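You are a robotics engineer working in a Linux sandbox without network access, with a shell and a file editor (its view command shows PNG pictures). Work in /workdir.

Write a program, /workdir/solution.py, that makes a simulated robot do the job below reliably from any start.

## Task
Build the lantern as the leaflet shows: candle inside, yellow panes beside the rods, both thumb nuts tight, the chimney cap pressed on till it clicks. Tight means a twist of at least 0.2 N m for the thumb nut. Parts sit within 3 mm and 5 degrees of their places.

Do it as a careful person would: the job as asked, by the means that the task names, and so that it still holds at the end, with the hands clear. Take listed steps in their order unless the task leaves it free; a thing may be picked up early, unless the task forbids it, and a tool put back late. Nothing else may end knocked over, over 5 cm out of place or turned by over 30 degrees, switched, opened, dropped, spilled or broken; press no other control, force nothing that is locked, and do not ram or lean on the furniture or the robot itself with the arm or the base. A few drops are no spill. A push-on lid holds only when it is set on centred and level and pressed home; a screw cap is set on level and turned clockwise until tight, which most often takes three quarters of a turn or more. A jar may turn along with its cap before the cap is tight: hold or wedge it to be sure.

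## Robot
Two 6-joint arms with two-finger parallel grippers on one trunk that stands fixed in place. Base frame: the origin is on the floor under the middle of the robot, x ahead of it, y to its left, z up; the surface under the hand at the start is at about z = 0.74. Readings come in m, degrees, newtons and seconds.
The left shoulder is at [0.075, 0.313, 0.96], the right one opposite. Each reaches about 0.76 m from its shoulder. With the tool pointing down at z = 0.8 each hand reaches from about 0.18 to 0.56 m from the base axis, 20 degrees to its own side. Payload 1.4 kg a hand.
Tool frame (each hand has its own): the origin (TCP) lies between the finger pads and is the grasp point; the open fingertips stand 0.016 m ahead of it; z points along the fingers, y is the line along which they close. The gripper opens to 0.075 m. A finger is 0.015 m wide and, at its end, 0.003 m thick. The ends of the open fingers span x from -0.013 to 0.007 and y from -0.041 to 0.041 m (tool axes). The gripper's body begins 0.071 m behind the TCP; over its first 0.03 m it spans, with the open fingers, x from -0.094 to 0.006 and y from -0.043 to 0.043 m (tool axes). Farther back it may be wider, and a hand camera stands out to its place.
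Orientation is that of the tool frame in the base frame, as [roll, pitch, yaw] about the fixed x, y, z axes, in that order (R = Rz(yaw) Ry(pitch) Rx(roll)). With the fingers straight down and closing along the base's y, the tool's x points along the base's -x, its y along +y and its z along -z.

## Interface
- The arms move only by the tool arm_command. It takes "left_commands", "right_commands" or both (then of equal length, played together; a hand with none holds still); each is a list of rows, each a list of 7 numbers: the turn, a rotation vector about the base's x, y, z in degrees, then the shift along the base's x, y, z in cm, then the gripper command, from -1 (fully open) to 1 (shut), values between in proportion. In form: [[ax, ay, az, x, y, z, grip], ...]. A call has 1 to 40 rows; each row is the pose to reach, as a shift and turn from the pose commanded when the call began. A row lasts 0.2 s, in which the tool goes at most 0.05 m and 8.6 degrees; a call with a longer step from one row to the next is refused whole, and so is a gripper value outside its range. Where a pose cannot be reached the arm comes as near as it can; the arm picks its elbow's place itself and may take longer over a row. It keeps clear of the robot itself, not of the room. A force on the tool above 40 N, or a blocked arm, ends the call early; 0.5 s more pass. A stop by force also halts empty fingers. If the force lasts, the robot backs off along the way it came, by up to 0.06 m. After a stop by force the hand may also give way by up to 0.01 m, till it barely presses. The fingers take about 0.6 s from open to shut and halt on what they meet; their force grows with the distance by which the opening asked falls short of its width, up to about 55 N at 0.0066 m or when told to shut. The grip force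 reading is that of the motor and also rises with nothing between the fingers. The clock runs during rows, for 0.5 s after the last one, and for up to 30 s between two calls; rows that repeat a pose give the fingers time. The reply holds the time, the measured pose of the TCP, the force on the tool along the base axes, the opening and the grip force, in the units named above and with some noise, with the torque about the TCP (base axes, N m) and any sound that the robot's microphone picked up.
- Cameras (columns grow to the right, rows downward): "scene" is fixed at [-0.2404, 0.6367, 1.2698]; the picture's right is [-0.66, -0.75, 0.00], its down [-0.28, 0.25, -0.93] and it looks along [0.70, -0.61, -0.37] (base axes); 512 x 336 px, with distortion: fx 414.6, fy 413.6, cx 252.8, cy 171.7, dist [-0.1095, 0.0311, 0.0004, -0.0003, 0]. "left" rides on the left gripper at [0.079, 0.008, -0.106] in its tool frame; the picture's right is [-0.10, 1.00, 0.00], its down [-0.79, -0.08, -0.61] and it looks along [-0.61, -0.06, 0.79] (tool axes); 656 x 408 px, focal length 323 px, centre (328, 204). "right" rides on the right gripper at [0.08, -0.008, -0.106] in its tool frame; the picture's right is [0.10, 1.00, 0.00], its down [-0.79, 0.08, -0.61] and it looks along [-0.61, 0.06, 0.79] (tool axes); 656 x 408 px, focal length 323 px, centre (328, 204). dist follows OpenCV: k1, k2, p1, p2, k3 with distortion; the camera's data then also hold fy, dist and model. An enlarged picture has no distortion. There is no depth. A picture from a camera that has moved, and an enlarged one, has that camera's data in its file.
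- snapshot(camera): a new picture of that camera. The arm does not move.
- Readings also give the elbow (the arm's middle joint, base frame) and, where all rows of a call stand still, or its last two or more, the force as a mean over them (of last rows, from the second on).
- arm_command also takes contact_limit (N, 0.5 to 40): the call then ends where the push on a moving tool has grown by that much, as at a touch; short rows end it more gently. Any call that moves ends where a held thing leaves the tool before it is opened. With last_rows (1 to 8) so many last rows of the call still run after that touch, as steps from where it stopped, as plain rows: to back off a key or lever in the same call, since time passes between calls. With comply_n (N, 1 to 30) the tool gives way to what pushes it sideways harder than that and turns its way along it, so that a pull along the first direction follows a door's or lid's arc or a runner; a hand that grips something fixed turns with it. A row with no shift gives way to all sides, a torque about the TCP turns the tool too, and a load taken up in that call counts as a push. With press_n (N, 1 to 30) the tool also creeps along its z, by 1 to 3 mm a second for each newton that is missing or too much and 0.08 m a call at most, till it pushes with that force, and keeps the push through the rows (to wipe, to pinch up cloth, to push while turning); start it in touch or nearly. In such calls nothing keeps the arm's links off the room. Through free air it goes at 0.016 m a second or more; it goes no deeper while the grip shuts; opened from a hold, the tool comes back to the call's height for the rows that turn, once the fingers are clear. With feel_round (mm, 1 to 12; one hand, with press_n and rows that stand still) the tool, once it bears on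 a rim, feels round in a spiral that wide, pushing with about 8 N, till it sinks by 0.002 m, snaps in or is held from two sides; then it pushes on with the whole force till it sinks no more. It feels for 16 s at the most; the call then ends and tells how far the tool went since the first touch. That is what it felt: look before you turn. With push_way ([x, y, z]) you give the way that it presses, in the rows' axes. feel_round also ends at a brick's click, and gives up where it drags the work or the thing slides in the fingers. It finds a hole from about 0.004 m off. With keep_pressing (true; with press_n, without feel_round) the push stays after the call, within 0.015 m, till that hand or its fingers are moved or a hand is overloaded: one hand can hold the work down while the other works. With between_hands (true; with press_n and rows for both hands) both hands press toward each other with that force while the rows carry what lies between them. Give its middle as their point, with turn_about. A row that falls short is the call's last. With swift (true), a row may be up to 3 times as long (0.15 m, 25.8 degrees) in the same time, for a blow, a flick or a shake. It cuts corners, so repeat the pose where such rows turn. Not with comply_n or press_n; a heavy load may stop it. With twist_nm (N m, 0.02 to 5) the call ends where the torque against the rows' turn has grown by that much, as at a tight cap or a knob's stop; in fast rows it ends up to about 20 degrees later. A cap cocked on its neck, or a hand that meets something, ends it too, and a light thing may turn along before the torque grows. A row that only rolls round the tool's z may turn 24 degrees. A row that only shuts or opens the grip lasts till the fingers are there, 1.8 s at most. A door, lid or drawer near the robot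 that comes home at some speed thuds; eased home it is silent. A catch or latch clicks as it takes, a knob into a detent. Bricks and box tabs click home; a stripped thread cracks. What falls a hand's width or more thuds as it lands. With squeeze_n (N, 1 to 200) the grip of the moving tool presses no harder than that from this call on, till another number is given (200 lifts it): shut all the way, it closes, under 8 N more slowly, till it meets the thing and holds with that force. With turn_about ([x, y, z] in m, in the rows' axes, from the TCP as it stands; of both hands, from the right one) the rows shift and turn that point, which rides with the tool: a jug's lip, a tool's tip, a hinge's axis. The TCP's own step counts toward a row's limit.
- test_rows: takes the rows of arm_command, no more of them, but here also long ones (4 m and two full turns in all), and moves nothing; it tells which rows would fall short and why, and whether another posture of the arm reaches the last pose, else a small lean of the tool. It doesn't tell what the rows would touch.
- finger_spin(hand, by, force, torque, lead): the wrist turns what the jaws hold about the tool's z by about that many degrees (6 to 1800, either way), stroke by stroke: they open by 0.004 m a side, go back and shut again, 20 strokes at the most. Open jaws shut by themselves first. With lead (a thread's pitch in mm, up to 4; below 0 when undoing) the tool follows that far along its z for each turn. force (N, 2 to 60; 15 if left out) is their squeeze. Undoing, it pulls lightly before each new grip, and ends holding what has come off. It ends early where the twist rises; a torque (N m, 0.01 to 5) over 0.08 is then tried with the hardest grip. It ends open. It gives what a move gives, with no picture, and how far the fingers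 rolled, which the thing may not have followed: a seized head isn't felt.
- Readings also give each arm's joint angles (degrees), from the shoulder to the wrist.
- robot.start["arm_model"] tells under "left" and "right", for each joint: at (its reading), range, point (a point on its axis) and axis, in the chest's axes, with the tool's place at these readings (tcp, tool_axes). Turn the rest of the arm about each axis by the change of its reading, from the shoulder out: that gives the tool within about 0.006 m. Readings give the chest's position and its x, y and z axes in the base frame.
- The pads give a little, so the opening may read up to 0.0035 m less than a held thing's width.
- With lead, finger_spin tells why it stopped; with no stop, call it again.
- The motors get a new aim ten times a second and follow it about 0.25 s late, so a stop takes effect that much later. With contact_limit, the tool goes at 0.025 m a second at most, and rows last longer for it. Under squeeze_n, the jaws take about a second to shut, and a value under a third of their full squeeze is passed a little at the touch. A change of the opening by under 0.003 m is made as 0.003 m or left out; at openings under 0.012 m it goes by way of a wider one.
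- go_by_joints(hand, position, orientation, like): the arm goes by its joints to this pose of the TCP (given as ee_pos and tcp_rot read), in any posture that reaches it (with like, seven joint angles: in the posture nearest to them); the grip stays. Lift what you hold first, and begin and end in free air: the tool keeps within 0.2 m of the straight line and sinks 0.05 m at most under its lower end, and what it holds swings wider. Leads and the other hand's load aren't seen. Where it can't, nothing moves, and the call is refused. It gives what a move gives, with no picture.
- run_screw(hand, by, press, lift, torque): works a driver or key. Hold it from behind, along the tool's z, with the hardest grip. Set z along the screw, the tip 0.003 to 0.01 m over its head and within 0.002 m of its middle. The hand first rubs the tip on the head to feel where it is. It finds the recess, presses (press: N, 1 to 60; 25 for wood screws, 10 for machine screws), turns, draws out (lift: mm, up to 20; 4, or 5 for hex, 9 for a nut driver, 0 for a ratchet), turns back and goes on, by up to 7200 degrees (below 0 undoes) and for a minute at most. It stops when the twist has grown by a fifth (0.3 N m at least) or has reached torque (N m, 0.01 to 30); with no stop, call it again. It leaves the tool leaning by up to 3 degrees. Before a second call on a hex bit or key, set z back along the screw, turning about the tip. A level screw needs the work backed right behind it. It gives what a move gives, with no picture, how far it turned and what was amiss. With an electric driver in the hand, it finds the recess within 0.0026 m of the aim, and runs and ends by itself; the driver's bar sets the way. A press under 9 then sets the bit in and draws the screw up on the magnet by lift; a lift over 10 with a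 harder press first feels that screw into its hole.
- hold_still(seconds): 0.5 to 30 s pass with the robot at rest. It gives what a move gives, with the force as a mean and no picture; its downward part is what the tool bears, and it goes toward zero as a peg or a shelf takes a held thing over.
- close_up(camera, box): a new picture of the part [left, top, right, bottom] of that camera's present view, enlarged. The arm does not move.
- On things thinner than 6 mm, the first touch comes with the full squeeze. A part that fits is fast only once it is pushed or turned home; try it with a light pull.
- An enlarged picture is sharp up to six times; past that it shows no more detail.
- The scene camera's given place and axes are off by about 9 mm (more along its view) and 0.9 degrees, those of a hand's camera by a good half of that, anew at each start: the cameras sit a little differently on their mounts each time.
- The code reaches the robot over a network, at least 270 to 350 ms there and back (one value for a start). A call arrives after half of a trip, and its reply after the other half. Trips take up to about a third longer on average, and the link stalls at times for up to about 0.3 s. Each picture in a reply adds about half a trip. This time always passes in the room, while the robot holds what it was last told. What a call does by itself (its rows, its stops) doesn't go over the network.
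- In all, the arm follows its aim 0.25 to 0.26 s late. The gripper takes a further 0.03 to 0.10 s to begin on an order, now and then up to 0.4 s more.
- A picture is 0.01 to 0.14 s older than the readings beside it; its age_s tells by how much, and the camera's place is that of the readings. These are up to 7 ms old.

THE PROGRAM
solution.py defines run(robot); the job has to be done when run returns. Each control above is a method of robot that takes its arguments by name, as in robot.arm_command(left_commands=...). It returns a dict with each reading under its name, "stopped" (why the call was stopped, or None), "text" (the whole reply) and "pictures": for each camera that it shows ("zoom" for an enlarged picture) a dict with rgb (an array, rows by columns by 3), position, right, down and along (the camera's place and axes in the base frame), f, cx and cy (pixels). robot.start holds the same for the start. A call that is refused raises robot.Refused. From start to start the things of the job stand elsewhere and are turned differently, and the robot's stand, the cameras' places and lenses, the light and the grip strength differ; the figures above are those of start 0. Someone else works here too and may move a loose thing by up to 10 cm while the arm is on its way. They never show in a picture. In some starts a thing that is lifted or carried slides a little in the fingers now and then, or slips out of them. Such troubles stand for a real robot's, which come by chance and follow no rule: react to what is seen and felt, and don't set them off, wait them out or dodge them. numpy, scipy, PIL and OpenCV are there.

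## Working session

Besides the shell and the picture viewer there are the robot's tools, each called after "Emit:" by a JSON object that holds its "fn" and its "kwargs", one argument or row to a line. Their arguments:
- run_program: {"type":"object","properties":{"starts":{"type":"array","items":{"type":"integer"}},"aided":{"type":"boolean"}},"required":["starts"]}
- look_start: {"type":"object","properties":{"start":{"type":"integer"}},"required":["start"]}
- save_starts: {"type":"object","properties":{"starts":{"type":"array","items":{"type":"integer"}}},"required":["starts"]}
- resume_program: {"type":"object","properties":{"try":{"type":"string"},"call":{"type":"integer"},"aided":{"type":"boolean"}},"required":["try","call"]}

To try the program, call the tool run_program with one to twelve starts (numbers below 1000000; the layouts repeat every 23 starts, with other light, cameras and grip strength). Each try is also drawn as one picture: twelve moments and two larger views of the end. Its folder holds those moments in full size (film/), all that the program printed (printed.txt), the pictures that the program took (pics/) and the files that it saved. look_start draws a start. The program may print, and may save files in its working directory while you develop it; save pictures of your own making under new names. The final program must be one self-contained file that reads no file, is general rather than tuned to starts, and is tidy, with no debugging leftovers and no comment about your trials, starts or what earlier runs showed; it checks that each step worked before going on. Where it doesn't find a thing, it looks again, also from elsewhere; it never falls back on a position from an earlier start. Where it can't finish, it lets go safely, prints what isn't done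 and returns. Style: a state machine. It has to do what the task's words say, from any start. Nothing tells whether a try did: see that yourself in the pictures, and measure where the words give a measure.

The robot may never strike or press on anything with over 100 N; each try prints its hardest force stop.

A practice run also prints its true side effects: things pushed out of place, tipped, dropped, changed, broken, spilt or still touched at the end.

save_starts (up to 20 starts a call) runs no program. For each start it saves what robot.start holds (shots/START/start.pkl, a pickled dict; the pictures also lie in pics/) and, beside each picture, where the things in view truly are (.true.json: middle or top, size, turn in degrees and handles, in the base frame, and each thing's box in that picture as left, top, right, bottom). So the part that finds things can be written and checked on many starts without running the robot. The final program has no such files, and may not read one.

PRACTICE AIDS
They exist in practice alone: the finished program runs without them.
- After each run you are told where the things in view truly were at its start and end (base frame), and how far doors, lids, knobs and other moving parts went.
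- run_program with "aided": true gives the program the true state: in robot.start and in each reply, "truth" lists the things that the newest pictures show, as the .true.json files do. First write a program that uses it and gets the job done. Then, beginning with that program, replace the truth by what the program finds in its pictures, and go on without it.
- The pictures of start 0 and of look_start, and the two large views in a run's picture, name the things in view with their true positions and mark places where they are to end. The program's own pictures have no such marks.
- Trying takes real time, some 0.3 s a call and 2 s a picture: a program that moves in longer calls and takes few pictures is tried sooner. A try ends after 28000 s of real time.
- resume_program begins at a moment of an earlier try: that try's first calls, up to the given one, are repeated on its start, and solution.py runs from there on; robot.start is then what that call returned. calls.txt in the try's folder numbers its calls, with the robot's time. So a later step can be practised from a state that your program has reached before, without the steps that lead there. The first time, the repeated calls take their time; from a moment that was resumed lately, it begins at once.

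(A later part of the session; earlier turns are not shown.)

```bash
cd /workdir && cat src/55_arm.py src/60_workplace.py
```

```text
# ---------------------------------------------------------------- the arms


class Trouble(Exception):
    """A step went wrong in a way that another attempt may put right."""


Lens = namedtuple("Lens", "size f centre")


def read_tool(reply, hand):
    R = Rotation.from_euler("xyz", reply[f"{hand}_tcp_rot"], degrees=True).as_matrix()
    return pose(reply[f"{hand}_ee_pos"], R)


def read_camera(data):
    axes = np.column_stack([data["right"], data["down"], data["along"]])
    return pose(data["position"], Rotation.from_matrix(axes).as_matrix())


class Arm:
    """One arm. Its joints are springs with friction: forces are made by aiming past the wanted
    angles, and a fading shake frees the joints where the tool has to stand exactly."""

    SHAKE = vec(1, 1, -1, 1, 1, 1)
    FADE = (1, -0.85, 0.7, -0.6, 0.5, -0.4, 0.3, -0.2, 0.1, 0)
    FRICTION = vec(0.15, 0.6, 0.2, 0.2, 0.1, 0.1)
    GENTLY = 0.5
    OPEN = 75 * MM

    def __init__(self, robot, hand, calibration):
        self.robot, self.hand, self.calibration = robot, hand, calibration
        self.held, self.busy_with, self.grip, self.heard = None, None, -1.0, ""
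        data = robot.start["pictures"][hand]
        self.lens = Lens(vec(*np.shape(data["rgb"])[1::-1]), data["f"], vec(data["cx"], data["cy"]))
        self.read(robot.start)
        self.take_stock()

    def read(self, reply):
        self.q = backward(self.hand, read_tool(reply, self.hand))
        self.opening, self.moment = reply[f"{self.hand}_opening"], reply[f"{self.hand}_moment"]
        self.heard += reply["text"].partition("heard:")[2]

    def take_stock(self):
        """Go on from the measured pose."""
        self.goal, self.commanded = self.q, forward(self.hand, self.q)

    @property
    def pose(self):
        return self.calibration.tool(self.hand, self.q)

    @property
    def aimed(self):
        """The pose that the tool was last sent to."""
        return self.calibration.tool(self.hand, self.goal)

    @property
    def camera(self):
        return self.calibration.camera(self.hand, self.q)

    @property
    def shape(self):
        return hand_shape(self.opening, True)

    @property
    def clicked(self):
        """Whether a catch has been heard to take since the hand last took hold of something."""
        return "snap" in self.heard or "click" in self.heard

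    def joints(self, T):
        return self.calibration.joints(self.hand, T)

    def room(self, T):
        return joint_room(self.joints(T))

    def aim(self, q, push=(0, 0, 0), at=(0, 0, 0)):
        """The pose to command so that at the angles q the tool bears its load and pushes."""
        torques = joint_torques(self.hand, q, push, at)
        if self.held:
            centre = apply(self.held.local, self.held.shape.middle)
            torques += joint_torques(self.hand, q, Z * self.held.kind.weight, centre)
        return forward(self.hand, np.clip(q + torques / JOINT_SPRING, JOINT_LOW, JOINT_HIGH))

    def row(self, aim, start):
        rotation = turn_of(aim[:3, :3] @ start[:3, :3].T)
        return [float(v) for v in (*rotation, *100 * (origin(aim) - origin(start)), self.grip)]

    def play(self, joints, push=(0, 0, 0), at=(0, 0, 0), **options):
        self.goal = joints[-1]
        return send({self: [self.aim(q, push, at) for q in joints]}, **options)

    def line(self, T, stride, start=None):
        """Joint angles along a straight line, a stride apart."""
        start = self.aimed if start is None else start
        step = step_between(start, T)
        count = int(max(length(step[:3]), length(step[3:]) * 4 * MM) / stride) + 1
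        return [self.joints(between(start, T, (k + 1) / count)) for k in range(count)]

    def move(self, T, stride=15 * MM, **options):
        """Go straight to a pose, leading each joint by what its friction would hold it back."""
        joints = self.line(T, stride)
        lead = self.FRICTION * np.clip((joints[-1] - self.q) / 0.5, -1, 1)
        self.play([q + lead for q in joints], **options)
        self.goal = joints[-1]

    def settle(self, lead_in, size=1.0, **options):
        """Go along the joint angles and come to rest exactly on the last; for free air only."""
        q = lead_in[-1]
        self.play([*lead_in, *(q + size * f * self.SHAKE for f in self.FADE)], **options)
        miss = self.q - q
        trust = np.clip(np.abs(miss).max() / 0.3 - 0.3, 0.2, 1)
        self.commanded = forward(self.hand, backward(self.hand, self.commanded) + trust * miss)
        return length(origin(self.pose) - origin(self.aimed))

    def twist(self, joints, **options):
        """Turn what is gripped along the joint angles, bearing lightly on it; gives the torque felt."""
        self.play(joints, -2 * Z, **options)
        return self.moment[2]

    def grips(self, kind):
        """Whether the fingers are shut on something as thick as this kind of thing."""
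        return self.grip > 0.99 and max(kind.width - 4, kind.width / 2) < self.opening / MM < kind.width + 3

    def grip_for(self, opening):
        return float(np.clip(1 - 2 * opening / self.OPEN, -1, 1))

    def set_fingers(self, opening, **options):
        self.grip = self.grip_for(opening)
        self.play([self.goal], **options)

    def shut(self, squeeze):
        self.set_fingers(0, squeeze_n=squeeze)
        self.play([self.goal] * 2)


def send(moves, **options):
    """Command each arm's list of poses, all arms together; gives the last reply."""
    arms, longest = list(moves), vec(0.045, 7.5) * (3 if options.get("swift") else 1)
    stages = [[arm.commanded for arm in arms]]
    for aims in zip(*moves.values()):
        pairs = list(zip(stages[-1], aims))
        steps = np.array([step_between(*pair) for pair in pairs]).reshape(-1, 2, 3)
        count = int((np.linalg.norm(steps, axis=2) / longest).max()) + 1
        stages += [[between(*pair, (k + 1) / count) for pair in pairs] for k in range(count)]
    while len(stages) > 1:
        rows = np.array([[arm.row(aim, arm.commanded) for arm, aim in zip(arms, aims)]
                         for aims in stages[1:41]])
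        count = int((np.linalg.norm(rows[:, :, :3], axis=2).max(1) < 175).cumprod().sum())
        commands = {f"{arm.hand}_commands": rows[:count, k].tolist() for k, arm in enumerate(arms)}
        reply, stages = arms[0].robot.arm_command(**commands, **options), stages[count:]
        stopped = reply["stopped"] or next((key for key in reply if "out of reach" in key), None)
        for arm, aim in zip(arms, stages[0]):
            arm.commanded = aim
            arm.read(reply)
            if stopped:
                arm.take_stock()
        if stopped:
            raise Trouble(stopped)
    return reply
# ---------------------------------------------------------------- the workplace

# Ways to look at something: heading, steepness, distance, and the camera's roll and pan.
VIEWS = np.array(list(itertools.product(
    range(-120, 121, 15), range(22, 90, 8), (0.8, 1, 1.2, 1.45, 1.75), range(-70, 71, 35), (-22, 0, 22))))
PARKED = {hand: pose((0.29, root[1], 1.04), tool_axes(0, 20)) for hand, root in ROOTS.items()}


class Thing:
    """A part or a fixture; it rides on its parent, which may be another thing or an arm."""

    def __init__(self, kind, T, parent=None):
        self.kind, self.shape = kind, kind.shape
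        self.parent, self.local, self.slot = parent, T, None
        self.fitted = self.lost = False
        self.fast = self.shape not in FASTENERS

    @property
    def pose(self):
        return self.local if self.parent is None else self.parent.pose @ self.local

    @property
    def centre(self):
        return apply(self.pose, self.shape.middle)

    def put(self, T, parent=None):
        self.local, self.parent = T if parent is None else inverse(parent.pose) @ T, parent


class Workplace:
    """The two arms and the things that are known to be around them; plans moves between them."""

    MARGIN, LIMBS_APART = 22 * MM, 140 * MM
    CLEAR_SIGHT = 20.0

    def __init__(self, robot):
        self.robot = robot
        self.calibration = Calibration({
            hand: inverse(read_tool(robot.start, hand)) @ read_camera(robot.start["pictures"][hand])
            for hand in ROOTS})
        self.left, self.right = self.arms = [Arm(robot, hand, self.calibration) for hand in ROOTS]
        self.things, self.setbacks, self.chance = [], 0, np.random.default_rng(0)

    def other(self, arm):
        return self.right if arm is self.left else self.left

    def named(self, name):
        return [thing for thing in self.things if thing.kind.name == name]

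    @property
    def base(self):
        return self.named("base")[0]

    @property
    def rack(self):
        return self.named("rack")[0]

    def group(self, thing):
        """A thing with all that rides on it."""
        return [other for other in self.things if thing in (other, other.parent)]

    def whole(self, thing):
        """What a thing stands in, or else the thing itself."""
        return thing.parent if thing.parent in self.things else thing

    def obstacles(self, *ignored):
        return [Blocker(PLATFORM, np.eye(4), 10 * MM), Blocker(TRUNK, np.eye(4), 0),
                *(Blocker(thing.shape, thing.pose, 0) for thing in self.things if thing not in ignored)]

    def other_hand(self, arm):
        other = self.other(arm)
        return Blocker(other.shape, other.pose, 30 * MM)

    def gap(self, bodies, T, obstacles, limit=MARGIN):
        """How far bodies (shape and pose on the tool) stay from everything, the tool being at T."""
        gap = limit
        for shape, local in bodies:
            place = T @ local
            gap = min(gap, apply(place, shape.corners)[:, 2].min() - TABLE)
            for other in obstacles:
                reach = max(gap, 1 * MM) + other.margin
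                gap = min(gap, gap_between(shape, place, other.shape, other.pose, reach) - other.margin)
        return gap

    def elbow_room(self, arm, q, beside):
        """How far an arm at the angles q stays from itself, and from the other arm at the angles beside."""
        apart = cdist(limbs(arm.hand, q), limbs(self.other(arm).hand, beside)).min() - self.LIMBS_APART
        return min(apart, fold_room(arm.hand, q))

    @staticmethod
    def bodies(arm, sag=0.0):
        """The hand and what it holds, the latter also as it would hang after sliding down by sag."""
        held = [(arm.held.shape, arm.held.local @ pose(-Z * drop)) for drop in {0, sag}] if arm.held else []
        return [(arm.shape, np.eye(4)), *held]

    def route(self, arm, goal, sag=0.0):
        """Joint angles that take the tool to the goal, clear of everything; None if no way is found."""
        bodies, obstacles = self.bodies(arm, sag), [*self.obstacles(arm.held), self.other_hand(arm)]
        first, last, ends = arm.goal, arm.joints(goal), [arm.aimed, goal]

        def clearance(q, T):
            return min(self.gap(bodies, T, obstacles), self.elbow_room(arm, q, self.other(arm).q))

        end_gaps = [clearance(q, T) - 3 * MM for q, T in zip((first, last), ends)]
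        if end_gaps[1] < -3 * MM:
            return None
        lowest = min(T[2, 3] for T in ends) - 5 * MM

        def free(q):
            T = self.calibration.tool(arm.hand, q)
            needed = min(self.MARGIN, *(gap + 0.15 * length(origin(T) - origin(end))
                                        for gap, end in zip(end_gaps, ends)))
            return T[2, 3] > lowest and T[0, 3] < 0.72 and clearance(q, T) > needed - 0.1 * MM

        stops = [arm.joints(rise(T, height)) for T in ends for height in (0.02, 0.04, 0.07, 0.1, 0.15)]
        stops += [first + share * (last - first) + self.chance.normal((0, -0.5, -0.3, 0, 0, 0)) * size
                  for share, size in itertools.product((0, 0.5, 1), np.geomspace(4, 30, 40))]
        return shortest_way(np.vstack([first, last, np.clip(stops, JOINT_LOW + 2, JOINT_HIGH - 2)]), free)

    def travel(self, arm, T, exact=False, ask_way=True, sag=0.0):
        if not exact and near(arm.aimed, T, 5 * MM, 2):
            return
        path = self.route(arm, T, sag)
        if path is None and ask_way:
            self.park(self.other(arm))
            path = self.route(arm, T, sag)
        if path is None:
            raise Trouble(f"no free way for the {arm.hand} arm")
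        if exact:
            arm.settle(path)
        else:
            arm.play(path)

    def park(self, arm):
        self.travel(arm, PARKED[arm.hand], ask_way=False)

    def vantage(self, arm, subject, points, distance, elevation, azimuth=None, tried=(), beside=None):
        """A pose of the tool from which its camera shows the points, unlike the views tried and
        clear of the other hand, parked or at the poses beside. After setbacks the choice varies."""
        target, mount = points.mean(0), self.calibration.mount(arm.hand)
        if azimuth is None:
            azimuth = heading(target - ROOTS[arm.hand])
        turned_by, steep, stretch, roll, pan = VIEWS.T
        sights = np.array([toward(*angles) for angles in zip(azimuth + turned_by, -steep)])
        costs = np.square([turned_by / 35, (steep - elevation) / 16, np.log(stretch) / 0.3, roll / 45, pan / 16]).sum(0)
        costs += sum(8 * np.exp((sights @ old - 1) / 0.06) for old in tried)
        costs += self.chance.random(len(VIEWS)) * min(2 * self.setbacks, 6)
        other = self.other(arm)
        beside = beside or [PARKED[other.hand]]
        bodies, postures = self.bodies(arm), [other.joints(T) for T in beside]
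        obstacles = [*self.obstacles(arm.held), *(Blocker(other.shape, T, 15 * MM) for T in beside)]
        blockers = [*self.blockers(arm, subject)[1:], *(Blocker(other.shape, T, 0) for T in beside[:1])]
        foreground = np.array([(target[0] - 0.07, target[1], TABLE)])
        best, least = None, math.inf
        for k in np.argsort(costs):
            if costs[k] >= least:
                break
            sight, eye = sights[k], target - sights[k] * distance * stretch[k]
            R = turn(sight * roll[k]) @ tool_axes(heading(sight), 90 - steep[k] - self.CLEAR_SIGHT)
            R = R @ turn(mount[:3, 1] * pan[k])
            T = pose(eye - R @ origin(mount), R)
            q = arm.joints(T)
            room = min([0.03, *(self.elbow_room(arm, q, posture) for posture in postures)]) if joint_room(q) > 5 else 0
            if room > 0.015:
                room = self.gap(bodies, T, obstacles, room)
            if room > 0.015:
                cost = (costs[k] + 300 * (0.03 - room) + 12 * hidden(eye, points, blockers).mean()
                        + 6 * PLATFORM.hides(eye, foreground, 0)[0])
                if cost < least:
                    best, least = T, cost
                    self.view_cost = cost, VIEWS[k]  #DBG
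        if best is None:
            raise Trouble(f"no place for the {arm.hand} arm to look from")
        return best

    def blockers(self, arm, subject):
        """What may hide the subject's things from an arm's camera."""
        other = self.other(arm)
        return [Blocker(other.shape, other.pose, 6 * MM), Blocker(PLATFORM, np.eye(4), 8 * MM),
                *(Blocker(thing.shape, thing.pose, 1 * MM) for thing in self.things
                  if thing not in subject and thing.shape is not BOARD)]

    def look(self, arm, points=None, most=4.0):
        """A picture from the arm's camera, enlarged as far as the points stay in it."""
        if points is None:
            data = self.robot.snapshot(camera=arm.hand)["pictures"][arm.hand]
        else:
            box = zoom_box(arm.lens, arm.camera, points, most)
            data = self.robot.close_up(camera=arm.hand, box=box)["pictures"]["zoom"]
        picture = Picture(data, arm.camera)
        picture.mask_out(hand_shape(arm.opening), arm.pose, picture.f / 60)
        picture.tag = (arm.hand, self.robot.calls, arm.q)  #DBG
        return picture


def shortest_way(stops, free):
    """The shortest way from the first of these joint angles to the second, by way of any others."""
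    strides = (stops[:, None] - stops) / JOINT_STRIDE
    costs, counts = np.linalg.norm(strides, axis=2) + 1, np.abs(strides).max(2).astype(int) + 1

    @lru_cache(maxsize=None)
    def passable(a, b):
        steps = np.linspace(stops[a], stops[b], 2 * counts[a, b] + 1)[1:-1]
        return all(free(steps[k]) for k in np.argsort((np.arange(len(steps)) * 0.618 + 0.5) % 1))

    for stop in range(2, len(stops)):
        if not passable(0, 1) and not free(stops[stop]):
            costs[stop] = costs[:, stop] = np.inf
    for _ in range(500):
        onward, legs = dijkstra(costs, indices=1, return_predecessors=True)[1], []
        if onward[0] < 0:
            break
        while not legs or legs[-1][1] != 1:
            start = legs[-1][1] if legs else 0
            legs.append((start, onward[start]))
        blocked = next((leg for leg in legs if not passable(*leg)), None)
        if blocked is None:
            return [q for a, b in legs for q in np.linspace(stops[a], stops[b], counts[a, b] + 1)][1:]
        costs[blocked] = costs[blocked[::-1]] = np.inf
    return None


def zoom_box(lens, place, points, most):
    size, seen = lens.size, apply(inverse(place), points)
    pixels = seen[:, :2] / np.maximum(seen[:, 2:], 0.02) * lens.f + lens.centre
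    low, high = np.clip(pixels.min(0) - 14, 0, size), np.clip(pixels.max(0) + 14, 0, size)
    half = size / 2 * np.clip(((high - low) / size).max(), 1 / most, 0.98)
    middle = np.clip((low + high) / 2, half, size - half)
    return [float(v) for v in (*(middle - half), *(middle + half))]
```

```bash
cd /workdir && cat src/80_job.py
```

```text
# ---------------------------------------------------------------- the job

WORK_SPOT, RACK_NEAR = (0.285, -0.015, 87), 0.44
PATIENCE = 50  # steps in which no part gets fitted


class Job(Fitter):
    """The state machine: each state does one step and names the next."""

    def __init__(self, robot):
        super().__init__(robot)
        self.part = self.place = self.way = self.rack_home = None
        self.things.append(Thing(KINDS["base"], np.eye(4), self.calibration))
        self.surveyed, self.steps, self.most_fitted, self.strays = False, 0, 0, []

    def work(self, state):
        while state != "done":
            if checkpoint(self, state): break  #DBG
            self.steps += 1
            try:
                state = getattr(self, state)() if self.steps < PATIENCE else self.give_up()
            except (Trouble, self.robot.Refused) as trouble:
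                say("TROUBLE", state, trouble)  #DBG
                print(f"{state}: {trouble}")
                state, self.setbacks = "recover", self.setbacks + 1

    def survey(self):
        """Learn how the arms and cameras truly sit, by looking at the fingers and at the base."""
        for arm in self.arms:
            self.see_fingers(arm)
        self.park(self.left)
        self.find_base()
        for arm in (self.right, self.left):
            seen = [self.view_base(arm, *view) for view in ((0, 50), (-40, 45), (40, 55), (0, 72))]
            self.park(arm)
            if sum(seen) < 3:
                raise Trouble("the base is not seen well")
        self.surveyed, self.base.lost = True, False
        return "find"

    def find(self):
        """Look for all that has not been found yet, or has been lost."""
        if self.base.lost:
            return "review"
        if not self.named("rack"):
            self.stock_rack()
        if self.rack.lost:
            self.rack.put(self.find_fixture(self.left, self.rack.kind, self.frame(self.rack)[1], self.rack))
            self.rack.lost = False
        self.strays += [thing for thing in self.things if thing.lost]
        self.things = [thing for thing in self.things if not thing.lost]
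        for thing in self.strays[:]:
            if self.trace(thing):
                self.strays.remove(thing)
                self.things.append(thing)
        for name in ("roof", "board"):
            if not self.named(name):
                self.things.append(Thing(KINDS[name], self.find_fixture(self.right, KINDS[name], KINDS[name].shape)))
        missing = [name for name, fitting in FITTINGS.items() for _ in fitting.places[len(self.named(name)):]]
        if missing:
            self.find_small(missing, self.strays)
        self.strays = []
        return "insert" if self.part and self.part.parent in self.arms else "choose"

    def review(self):
        """See anew where the base stands, and the roof, which a nut may drag within its play."""
        free = [arm for arm in self.arms if not arm.held]
        self.calibration.place_base(self.base.pose, 4 * MM, 2.5)
        self.base.lost = not all([self.view_base(arm, 0, 40) for arm in free])
        if self.base.lost:
            self.find_base()
        elif len(free) == 2 and not self.open_places("roof"):
            roof, place = self.named("roof")[0], places_of("roof")[0]
            T = self.observe(self.right, roof, place, [spread(1 * MM, 0.5)])
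            if T is not None and length(origin(T) - origin(self.base.pose @ place)) < 2.5 * MM:
                self.settled(roof, T, place)
        return "find"

    def trace(self, thing):
        """Whether a lost part is seen at its place on the base, or back in the rack."""
        thing.lost = False
        for place in self.open_places(thing.kind.name):
            if length(level(self.offset(thing, place))) < 25 * MM:
                T = self.seen_at(thing.kind, self.base.pose @ place)
                if T is not None:
                    self.settled(thing, T, place)
                    return True
        if thing.slot is not None and self.seen_at(thing.kind, self.rack.pose @ thing.slot) is not None:
            thing.parent, thing.local = self.rack, thing.slot
            return True
        return False

    def stock_rack(self):
        """Find the rack, and tell its panes apart by their colour."""
        posts = [pose(vec(x, -66, 10) * MM) for x in RACK_ROW]
        panes = [flat_pose(x * MM, 40 * MM, 10 * MM, 90) for x in RACK_ROW]
        full = Shape().add(RACK, np.eye(4))
        for slot in posts:
            full.add(POST, slot)
        rack = Thing(KINDS["rack"], self.find_fixture(self.left, KINDS["rack"], full))
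        picture = self.look(self.left)
        strip = [(x * MM, 0, z * MM) for x in range(-35, 36, 5) for z in (85, 90, 95)]
        panes.sort(key=lambda slot: picture.redness(apply(rack.pose @ slot, strip)))
        say("redness", [round(picture.redness(apply(rack.pose @ slot, strip)), 2) for slot in panes], [slot[0, 3] for slot in panes])  #DBG
        self.things.append(rack)
        for name, slot in zip(["post"] * 4 + ["yellow pane"] * 2 + ["red pane"] * 2, posts + panes):
            self.things.append(Thing(KINDS[name], slot, rack))
            self.things[-1].slot = slot

    def recover(self):
        """After trouble, let go of all but a large part that is on its way to the lantern."""
        for arm in sorted(self.arms, key=lambda arm: arm.held is not None):
            thing = arm.held
            in_turn = thing and thing is self.part
            keep = in_turn and self.way and thing.shape not in FASTENERS
            if thing and arm.grips(thing.kind) and (keep or not (in_turn and self.engaged(thing, self.place))):
                if in_turn:
                    self.lift_clear(arm, self.place)
                if not keep:
                    self.put_away(arm)
            elif arm.busy_with:
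                if thing:
                    thing.put(thing.pose)
                    thing.lost = True
                self.let_go(arm.busy_with, arm)
        return "find" if self.surveyed else "survey"

    def way_to_work(self):
        """Poses that take the base back toward the robot, then sideways and round to the work spot."""
        (x, y, _), yaw = origin(self.base.pose), yaw_of(self.base.pose)
        askew = wrap(WORK_SPOT[2] - yaw, 180)
        change = vec(WORK_SPOT[0] - x, WORK_SPOT[1] - y, askew - np.clip(askew, -10, 10))
        count = int(np.abs(change * (1, 1, 2 * MM)).sum() / 0.035) + 2
        return [flat_pose(x + change[0] * (1 - (1 - s) ** 2), y + change[1] * s ** 2, TABLE, yaw + change[2] * s ** 2)
                for s in np.linspace(0, 1, count)]

    def draw_base(self):
        self.way = None
        self.shove(self.base, self.way_to_work(), self.arms)
        return "find"

    def choose(self):
        """Name the next step of the leaflet."""
        name = next((name for name in FITTINGS if self.open_places(name)), None)
        fitted = sum(thing.fitted for thing in self.things)
        if fitted > self.most_fitted:
            self.most_fitted, self.steps, self.setbacks = fitted, 0, 0
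        leeway = 3 if fitted else 1
        if self.loose("roof") and not near(self.base.pose, self.way_to_work()[-1], 12 * MM * leeway, 6 * leeway):
            return "draw_base"
        if name in ("roof", None) and self.rack_home is not None:
            return "return_rack"
        if name is None:
            return "withdraw"
        fitting = FITTINGS[name]
        arms = [arm for arm in self.arms if arm.hand in fitting.hands]
        fallen_first = KINDS[name].shape is PANE and self.setbacks < 4  # it may lean on the other
        self.part, self.place = min(itertools.product(self.loose(name), self.open_places(name)), key=lambda pair: (
            not self.engaged(*pair), (lean_of(pair[0].pose) > 10) != fallen_first, pair[0].centre[0],
            -length(apply(self.base.pose, origin(pair[1])) - ROOTS[arms[-1].hand])))
        if name == "post" and self.part.parent is None:
            arms = self.arms
        self.adopt(self.plan(self.part, [self.base.pose @ self.place], arms, fitting.tilts, fitting.entry + LIFT / 2))
        if self.way is None and self.part.shape is PANE and self.part.local is not self.part.slot:
            self.way = self.plan_rim(self.part)
        if self.part.parent is self.rack:
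            too_far = self.rack.pose[0, 3] - RACK_NEAR
            if too_far > 15 * MM and len(self.loose("post")) < 2 or too_far > -15 * MM and self.way is None:
                return "draw_rack"
        return "fetch" if self.way else "regrip"

    def adopt(self, way):
        """Go by a plan, whose end tells which way round the part takes its place."""
        self.way = way
        if way and way.end is not None:
            self.place = inverse(self.base.pose) @ way.end

    def draw_rack(self):
        x, y, _ = origin(self.rack.pose)
        if self.rack_home is None:
            self.rack_home = self.rack.pose
        yaw = np.clip(yaw_of(self.rack.pose), -20, 15)
        self.move_rack(flat_pose(min(RACK_NEAR, x - 20 * MM), max(y, 0.22), TABLE, yaw))
        return "find"

    def return_rack(self):
        self.move_rack(self.rack_home)
        if near(self.rack.pose, self.rack_home, 15 * MM, 12):
            self.rack_home = None
        return "find"

    def move_rack(self, T):
        self.way = None
        count = int(length(origin(T) - origin(self.rack.pose)) / 0.03) + 2
        self.shove(self.rack, [between(self.rack.pose, T, s) for s in np.linspace(0, 1, count)], [self.left])

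    def regrip(self):
        self.set_aside(self.part)
        return "find"

    def fetch(self):
        lift = 2 * LIFT if self.way.end is None else 0 if self.engaged(self.part, self.place) else LIFT
        self.pick_up(self.part, self.way, lift)
        return "insert"

    def pass_on(self):
        """Pass a pane that is held anyhow from hand to hand, till the left one holds it as usual."""
        giver = self.part.parent
        self.adopt(self.pass_over(giver, self.base.pose @ self.place if giver is self.right else None))
        return "insert"

    def insert(self):
        if self.way.end is None:
            return "pass_on"
        arm = self.part.parent
        self.stand_by(arm, self.place)
        self.seat(arm, self.place)
        return {"nut": "tighten", "cap": "press"}.get(self.part.kind.name, "leave")

    def tighten(self):
        arm = self.part.parent
        self.park(self.other(arm))
        self.hand_over(arm)
        self.screw_down(arm, self.part, self.place)
        self.part.fast = True
        self.let_go(self.part.kind, arm)
        return "find"

    def press(self):
        arm = self.part.parent
        self.park(self.other(arm))
        self.hand_over(arm)
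        self.press_home(arm, self.part)
        self.part.fast = True
        self.let_go(self.part.kind, arm)
        return "find"

    def leave(self):
        self.release(self.part.parent, self.place)
        return "choose"

    def withdraw(self):
        for arm in self.arms:
            self.park(arm)
        return "done"

    def give_up(self):
        """Put down what the hands hold, draw them back and tell what is not done."""
        self.way = None
        for step in (self.recover, self.withdraw):
            try:
                step()
            except (Trouble, self.robot.Refused) as trouble:
                print(f"give_up: {trouble}")
        print("Not done:", ", ".join(name for name in FITTINGS for _ in self.open_places(name)))
        return "done"


def run(robot):
    Job(robot).work("survey")
```

```bash
cd /workdir && cat src/65_finding.py
```

```text
# ---------------------------------------------------------------- finding things

REGION = vec(0.14, -0.62), vec(0.72, 0.6)
# Places from which a hand looks round: x, y, heading and tilt.
LOOKOUTS = {"left": [(0.28, 0.24, -8, 27), (0.29, 0.16, -20, 14), (0.29, 0.36, 5, 18), (0.24, 0.2, -30, 0)],
            "right": [(0.28, -0.17, 5, 26), (0.3, -0.16, 5, 13), (0.3, -0.34, 0, 18), (0.24, -0.2, 30, 0)]}
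# How a pane may stand where grooves hide and guide its sides: about home, or at any height.
IN_GROOVES = [spread(vec(0.7, 0.5, z) * MM, vec(0.2, 0.5, 0.2)) for z in (2, 8)]


def attitudes(kind, step):
    """The ways in which a part may lie."""
    spins = np.arange(0, kind.spin or 1, step)
    found = [turn(Z * spin) for spin in spins]
    for lean in kind.leans[1:]:
        headings = np.arange(0, 1 if lean == 180 else 360, step if lean > 45 else 2 * step)
        found += [turn(Z * way) @ turn(Y * lean) for way in headings]
    return found


def spots_of(kind, picture, within):
    """Spots in the patches of a part's colour that a picture shows within a mask."""
    height, least = TABLE + min(kind.shape.extent[2], 0.03), min(0.2 * kind.shape.radius ** 2, 3e-4)
    mask = (picture.colours[kind.colours[0]] & within).astype(np.uint8)
    mask = cv2.morphologyEx(mask, cv2.MORPH_OPEN, np.ones((3, 3), np.uint8))
    labels = cv2.connectedComponents(mask)[1]
    v, u = np.nonzero(labels)
    spots, labels = picture.at_height(np.column_stack([u, v]), height), labels[v, u]
    areas = picture.local(spots)[:, 2] ** 3 / (picture.eye[2] - height) / picture.f ** 2
    inside = ((spots[:, :2] > REGION[0]) & (spots[:, :2] < REGION[1])).all(1)
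    found = []
    for label in np.nonzero(np.bincount(labels, areas * inside) > least)[0]:
        patch, area = spots[inside & (labels == label)], areas[inside & (labels == label)]
        cells = ((patch - patch.min(0)) // 0.065).astype(int) @ (1, 100, 0)
        found += [patch[cells == cell].mean(0) for cell in np.unique(cells)
                  if area[cells == cell].sum() > least]
    return found


class Finder(Workplace):
    """Finds things in the pictures of the hand cameras and keeps the calibration up to date."""

    def see_fingers(self, arm):
        """Learn how the camera sits on the hand, against another background if need be."""
        given, shape = self.calibration.given_mounts[arm.hand], hand_shape(arm.opening)
        guesses = [pose(vec(x, 0, z) * MM) for x, z in itertools.product((-8, 0, 8), range(-14, 15, 7))]
        for number in range(len(LOOKOUTS[arm.hand])):
            picture = Picture(self.robot.snapshot(camera=arm.hand)["pictures"][arm.hand], given, 0.05 * MM)
            starts = best_first(search(picture, shape, guesses, 40, 4, keep_height=False))[:6]
            fit = max((fit_edges([picture], shape, np.eye(4), spread(5 * MM, 0.35), [start], (20, 12, 6, 3))
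                       for _, start in starts), key=lambda fit: fit.share)
            note("fingers", [picture], shape, fit)  #DBG
            if fit.share > 0.8:
                return self.calibration.see_fingers(arm.hand, inverse(given) @ fit.pose, fit.info)
            self.look_round(arm, number)
        raise Trouble(f"the {arm.hand} fingers are not seen well")

    def look_round(self, arm, number):
        """Go to a lookout and take a picture."""
        x, y, yaw, tilt = LOOKOUTS[arm.hand][number]
        self.travel(arm, pose((x, y, 1.0 + 0.002 * tilt), tool_axes(yaw, tilt)))
        picture = self.look(arm)
        picture.blockers = self.blockers(arm, ())
        return picture

    def floor(self, spot):
        """The height of what lies under a spot."""
        for name, top in (("base", 24), ("board", 10), ("rack", 10)):
            for thing in self.named(name):
                if not thing.lost and (np.abs(apply(inverse(thing.pose), spot)[:2]) < thing.shape.extent[:2]).all():
                    return TABLE + top * MM
        return TABLE

    @staticmethod
    def lies_on(fixture, thing):
        """Whether a thing is wholly off the table and over a fixture."""
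        over = np.abs(apply(inverse(fixture.pose), thing.centre)[:2]) < fixture.shape.extent[:2]
        return over.all() and apply(thing.pose, thing.shape.corners)[:, 2].min() > TABLE + 6 * MM

    def resting(self, picture, shape, R, spot):
        """The pose of a part that is turned by R, rests on what is under it and is seen at a spot."""
        corners = (shape.corners - shape.middle) @ R.T
        foot = corners[corners[:, 2] < corners[:, 2].min() + 0.3 * MM].mean(0)
        pixel = picture.pixels(spot)
        spot = picture.at_height(pixel, TABLE + 5 * MM - foot[2])
        spot = picture.at_height(pixel, self.floor(spot + foot) - foot[2])
        return pose(spot - R @ shape.middle, R)

    def doubt(self, arm, T, shift, angle):
        """The covariance of a thing's seen pose, with so much doubt of its own."""
        return self.calibration.doubt(arm.hand, arm.q, T) + spread(shift, angle)

    def find_large(self, arm, picture, kind, shape):
        """The best fit of one of the large, upright things in a picture."""
        guesses, within = [], picture.unclaimed()
        for spot in spots_of(kind, picture, within):
            place = vec(*spot[:2], self.floor(spot))
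            guesses += [pose(place, R) for R in attitudes(kind, 10)]
        found = best_first(search(picture, shape, guesses, 54, 3))[:30]
        found = best_first([(score * picture.coloured(shape, T, kind.colours, within), T)
                            for score, T in found])
        best = None
        for _, T in found[:4]:
            tilt = 4 if shape is ROOF else 1
            doubt = self.doubt(arm, T, vec(12, 12, 3 * tilt) * MM, vec(tilt, tilt, 5))
            fit = locate(picture, shape, T, doubt, rounds=2)
            if picture.coloured(shape, fit.pose, kind.colours, within) > 0.55 and fit.count > 40:
                best = max(best or fit, fit, key=lambda f: f.share)
                if best.share > 0.88:
                    break
        note(f"large {kind.name}", [picture], shape, best)  #DBG
        return best

    def frame(self, thing, without=None):
        """A thing with what stands firmly on it: the things, and their joint shape."""
        things = [thing, *(other for other in self.group(thing)
                           if other not in (thing, without) and other.shape in (POST, ROOF))]
        shape = Shape(thing.shape.smooth)
        for other in things:
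            shape.add(other.shape, np.eye(4) if other is thing else other.local)
        return things, shape

    def anchor(self, arm, picture, without=None):
        """Place a picture by the base that it shows, and learn from the difference."""
        things, shape = self.frame(self.base, without)
        picture.blockers, picture.slack = self.blockers(arm, things), 0.1 * MM
        doubt = self.doubt(arm, self.base.pose, 0, 0)
        fit = locate(picture, shape, self.base.pose, doubt, rounds=5)
        good = fit.share > 0.73 and fit.count > 60
        note("anchor", [picture], shape, fit, step_between(self.base.pose, fit.pose), Quiet((self.base.pose, doubt)))  #DBG
        if good:
            seen = inverse(picture.place) @ fit.pose
            self.calibration.see_base(arm.hand, arm.q, seen, fit.info)
            picture.place = self.base.pose @ inverse(seen)
        picture.slack = 0.25 * MM if good else 1.5 * MM
        return good

    def lookouts(self, first):
        """Pictures from one lookout after the other, by the given arm first, if its hand is empty."""
        for arm in (first, self.other(first)):
            for number in range(0 if arm.held else len(LOOKOUTS[arm.hand])):
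                yield arm, self.look_round(arm, number)

    def find_base(self):
        base, shape = self.base, self.frame(self.base)[1]
        seen = self.find_fixture(self.right, base.kind, shape, base)
        before = yaw_of(base.pose)
        self.calibration.place_base(flat_pose(*seen[:2, 3], TABLE, before + wrap(yaw_of(seen) - before, 180)), 15 * MM, 4)

    def view_base(self, arm, swing_by, elevation):
        things, shape = self.frame(self.base)
        points = apply(self.base.pose, shape.corners)
        azimuth = heading(self.base.centre - ROOTS[arm.hand]) + swing_by
        self.travel(arm, self.vantage(arm, things, points, 0.3, elevation, azimuth))
        return self.anchor(arm, self.look(arm, points, 2))

    def find_fixture(self, first, kind, shape, stale=None):
        """The pose of a large thing; stale is that thing, if it was known to be somewhere else."""
        best, share = None, 0.66
        for arm, picture in self.lookouts(first):
            picture.blockers = self.blockers(arm, self.group(stale) if stale else ())
            fit = self.find_large(arm, picture, kind, shape)
            if fit and fit.share > share:
                spot = picture.at_height(picture.pixels(origin(fit.pose)), TABLE)
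                best, share = fit.pose if shape is ROOF else flat_pose(*spot, yaw_of(fit.pose)), fit.share
            if share > 0.75:
                break
        if best is None:
            raise Trouble(f"the {kind.name} is nowhere to be seen")
        return best

    def seen_at(self, kind, T):
        """Where two views show a part that is thought to be near the pose T; None if they don't."""
        shape, spot = kind.shape, apply(T, kind.shape.middle)
        arm = self.nearest_arm(spot)
        pictures = self.views(arm, spot, shape.radius + 15 * MM, [])
        doubt = self.doubt(arm, T, 0, 0) + (IN_GROOVES[0] if shape is PANE else spread(4 * MM, 2))
        starts = [locate(picture, shape, T, doubt, 0.8).pose for picture in pictures]
        fit = fit_edges(pictures, shape, T, doubt, starts, (6, 4, 3))
        coloured = max(picture.coloured(shape, fit.pose, kind.colours, picture.clear > 0) for picture in pictures)
        note(f"seen_at {kind.name}", pictures, shape, fit, step_between(T, fit.pose), coloured)  #DBG
        there = length(level(origin(fit.pose) - origin(T))) < 12 * MM
        if there and fit.share > 0.72 and fit.count > 25 and coloured > 0.2:
            return wick_up(pictures, fit.pose) if shape is CANDLE else fit.pose
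        return None

    def nearest_arm(self, spot):
        return min(self.arms, key=lambda arm: length(spot - ROOTS[arm.hand]) + bool(arm.held))

    def views(self, arm, spot, radius, tried, elevations=(54, 36)):
        """Pictures of a spot and so much round it, each from a side that has not been tried."""
        points = spot + radius * np.vstack([np.eye(3), -np.eye(3)]) * (0.4, 0.4, 0.1) + Z * 5 * MM
        pictures = []
        for elevation in elevations:
            self.travel(arm, self.vantage(arm, (), points, max(0.24, 3 * radius), elevation, tried=tried))
            picture = self.look(arm, spot + 2.5 * (points - spot), 3.5)
            picture.blockers = self.blockers(arm, ())
            pictures.append(picture)
            tried.append(unit(spot - picture.eye))
        return pictures

    def candidates(self, picture, kinds):
        """Where small parts of these kinds may be, likeliest first."""
        found = []
        for kind in kinds:
            within = picture.clear > 0 if kind.shape is CANDLE else picture.unclaimed(RACK)
            for spot in spots_of(kind, picture, within):
                guesses = [self.resting(picture, kind.shape, R, spot) for R in attitudes(kind, 30)]
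                reach = 0.8 * kind.shape.radius * picture.f / length(spot - picture.eye)
                for score, T in best_first(search(picture, kind.shape, guesses, reach, 1))[:3]:
                    score *= picture.coloured(kind.shape, T, kind.colours, within)
                    found.append((score, apply(T, kind.shape.middle)))
        spots = []
        for score, spot in best_first(found):
            if score > 0.03 and all(length(spot - other) > 25 * MM for _, other in spots):
                spots.append((score, spot))
        say("candidates", [kind.name for kind in kinds], [(round(float(s), 2), (p * 1e3).round().tolist()) for s, p in spots[:5]]) if kinds and "robot" in DEV else 0  #DBG
        return [spot for _, spot in spots]

    def resting_fits(self, pictures, kind, spot):
        """Fits of a part near a spot, two for each of the leans at which it may rest."""
        shape, turns, found = kind.shape, attitudes(kind, 15), []
        for picture in pictures:
            guesses = [self.resting(picture, shape, R, spot) for R in turns]
            pixels_per_metre = picture.f / length(spot - picture.eye)
            scale = int(np.clip(shape.radius * pixels_per_metre / 20, 2, 4))
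            found.append(search(picture, shape, guesses, 0.025 * pixels_per_metre, scale))
        ranked = best_first([(sum(score for score, _ in views), [T for _, T in views]) for views in zip(*found)])
        for lean in kind.leans:
            for _, starts in [entry for entry in ranked if abs(lean_of(entry[1][0]) - lean) < 1][:2]:
                doubt = spread(6 * MM, vec(1, 1, 8 if kind.spin else 0.1) * (10 if lean % 180 else 1))
                yield fit_edges(pictures, shape, between(*starts, 0.5), doubt, starts, (12, 8, 5, 3))

    def fits(self, pictures, kind, spot):
        if kind.shape is PANE:
            return pane_fits(pictures, kind.colours[0], spot)
        return [*self.resting_fits(pictures, kind, spot), *(post_fits(pictures, spot) if kind.shape is POST else ())]

    def readings(self, pictures, kinds, spot):
        """What two views may show near a spot: a score, a kind and a fit each. A part that is
        upside down is favoured, for it shows the edges of an upright one and more."""
        for kind in kinds:
            for fit in self.fits(pictures, kind, spot):
                coloured = max(picture.coloured(kind.shape, fit.pose, kind.colours, picture.clear > 0)
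                               for picture in pictures)
                shown = min(1, fit.count / 250) if kind.shape in (POST, PANE) else 1
                shown *= length(apply(fit.pose, kind.shape.middle) - spot) < (0.25 if kind.shape is PANE else 0.1)
                favour = 0.08 if upside_down(fit.pose) and fit.share > 0.76 else 0.03 * (lean_of(fit.pose) < 5)
                yield fit.share * shown * min(1, 2 * coloured) + favour, kind, fit

    def identify(self, pictures, kinds, spot):
        """The part that two views of a spot show: a score, its kind and its pose."""
        tried = best_first(self.readings(pictures, kinds, spot))
        score, kind, fit = tried[0]
        middle = apply(fit.pose, kind.shape.middle)
        if score > 0.4 and length(middle - spot) > max(10 * MM, kind.shape.radius / 2):
            tried = best_first([*tried, *self.readings(pictures, kinds, middle)])
        score, kind, fit = tried[0]
        note(f"identify {kind.name}", pictures, kind.shape, fit, Quiet((spot,)), [(round(s, 2), k.name, round(lean_of(f.pose))) for s, k, f in tried[:5]])  #DBG
        return score, kind, fit.pose

    def examine(self, spot, kinds):
        """Look closely at a spot; gives the part that lies there, or None."""
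        arm, tried = self.nearest_arm(spot), []
        radius = max(kind.shape.radius + (50 if kind.shape in (POST, PANE) else 15) * MM for kind in kinds)
        elevations = (70, 54, 36, 54) if any(kind.shape is PANE for kind in kinds) else (54, 36)
        for _ in range(2):
            pictures = self.views(arm, spot, radius, tried, elevations)
            score, kind, T = self.identify(pictures, kinds, spot)
            if score > 0.76:
                return Thing(kind, squared(kind, wick_up(pictures, T) if kind.shape is CANDLE else T))
            if score < 0.6:
                break
            spot = apply(T, kind.shape.middle)
        return None

    def suspects(self, wanted, strays):
        """Spots where the wanted parts may lie, each with the kinds to expect there: first where
        lost parts were last, then what the lookouts show."""
        for thing in strays:
            if thing.shape is PANE and thing.slot is not None:
                slot = origin(self.rack.pose @ thing.slot)
                yield level(thing.centre + slot) / 2 + Z * (TABLE + 40 * MM), [thing.kind]
            elif thing.shape in (CANDLE, *FASTENERS) and length(level(thing.centre - self.base.centre)) > BASE.radius:
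                yield level(thing.centre) + Z * (self.floor(thing.centre) + thing.shape.extent[2]), [thing.kind]
        named, from_rack = [], any(KINDS[name].shape in (POST, PANE) for name in wanted)
        for _, picture in self.lookouts(self.left if from_rack else self.right):
            for colour in ("brass", "white", "red"):
                kinds = [KINDS[name] for name in sorted(set(wanted)) if KINDS[name].colours[0] == colour]
                spots = [spot for spot in self.candidates(picture, kinds)
                         if sum(length(spot - old) < 20 * MM for old in named) < 2]
                for spot in spots[:1 + sum(KINDS[name] in kinds for name in wanted)]:
                    named.append(spot)
                    yield spot, kinds

    def taken(self, spot, reach):
        """Whether a known thing has its middle within reach of a spot."""
        return any(length(spot - thing.centre) < reach for thing in self.things)

    def find_small(self, wanted, strays):
        """Look for parts, given as a list of names with one entry for each, till all are found."""
        wanted = list(wanted)
        for spot, kinds in self.suspects(wanted, strays):
            if self.taken(spot, 20 * MM) or not any(kind.name in wanted for kind in kinds):
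                continue
            thing = self.examine(spot, kinds)
            if thing and thing.kind.name in wanted and not self.taken(thing.centre, 12 * MM):
                wanted.remove(thing.kind.name)
                self.things.append(thing)
                if self.lies_on(self.rack, thing):
                    thing.put(thing.pose, self.rack)
                    thing.slot = thing.local
                if thing.shape is PANE:
                    thing.slot = next((stray.slot for stray in strays if stray.kind is thing.kind), None)
                say("found", thing.kind.name, thing.pose)  #DBG
            if not wanted:
                return
        raise Trouble(f"not to be seen: {', '.join(wanted)}")


def upside_down(T):
    return lean_of(T) > 120


def end_for_end(shape):
    """The motion that stands a shape on its head in its own place."""
    return pose(2 * shape.middle, turn(Y * 180))


def squared(kind, T):
    """The same pose of a round part, but with its y axis level."""
    axis = T[:3, 2]
    if kind.spin or abs(axis[2]) > 0.9999:
        return T
    across = unit(np.cross(Z, axis))
    return pose(origin(T), np.column_stack([np.cross(across, axis), across, axis]))


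def wick_up(pictures, T):
    """Of a candle's two poses, end for end, the one in which the pictures show its wick."""
    def evidence(P):
        wick = apply(P, [(0, 0, z * MM) for z in np.linspace(60.5, 65, 6)])
        seen = []
        for picture in pictures:
            pixels = picture.pixels(wick)
            shown = picture.shows(pixels) & ~hidden(picture.eye, wick, [*picture.blockers, Blocker(CANDLE, P, 0)])
            if shown.sum() > 3:
                size = int(3 * MM * picture.f / length(wick[0] - picture.eye)) | 1
                light = picture.tones[:, :, 0]
                around = cv2.morphologyEx(light, cv2.MORPH_CLOSE, np.ones((size, size)))
                thin = cv2.dilate(1 - (light + 0.01) / (around + 0.01), np.ones((size, size)))
                seen.append(np.median(sample(thin, pixels[shown][None])))
        return np.mean(seen) if seen else 0.38
    flipped = T @ end_for_end(CANDLE)
    say("wick", evidence(T), evidence(flipped), T)  #DBG
    return max(T, flipped, key=evidence)
```

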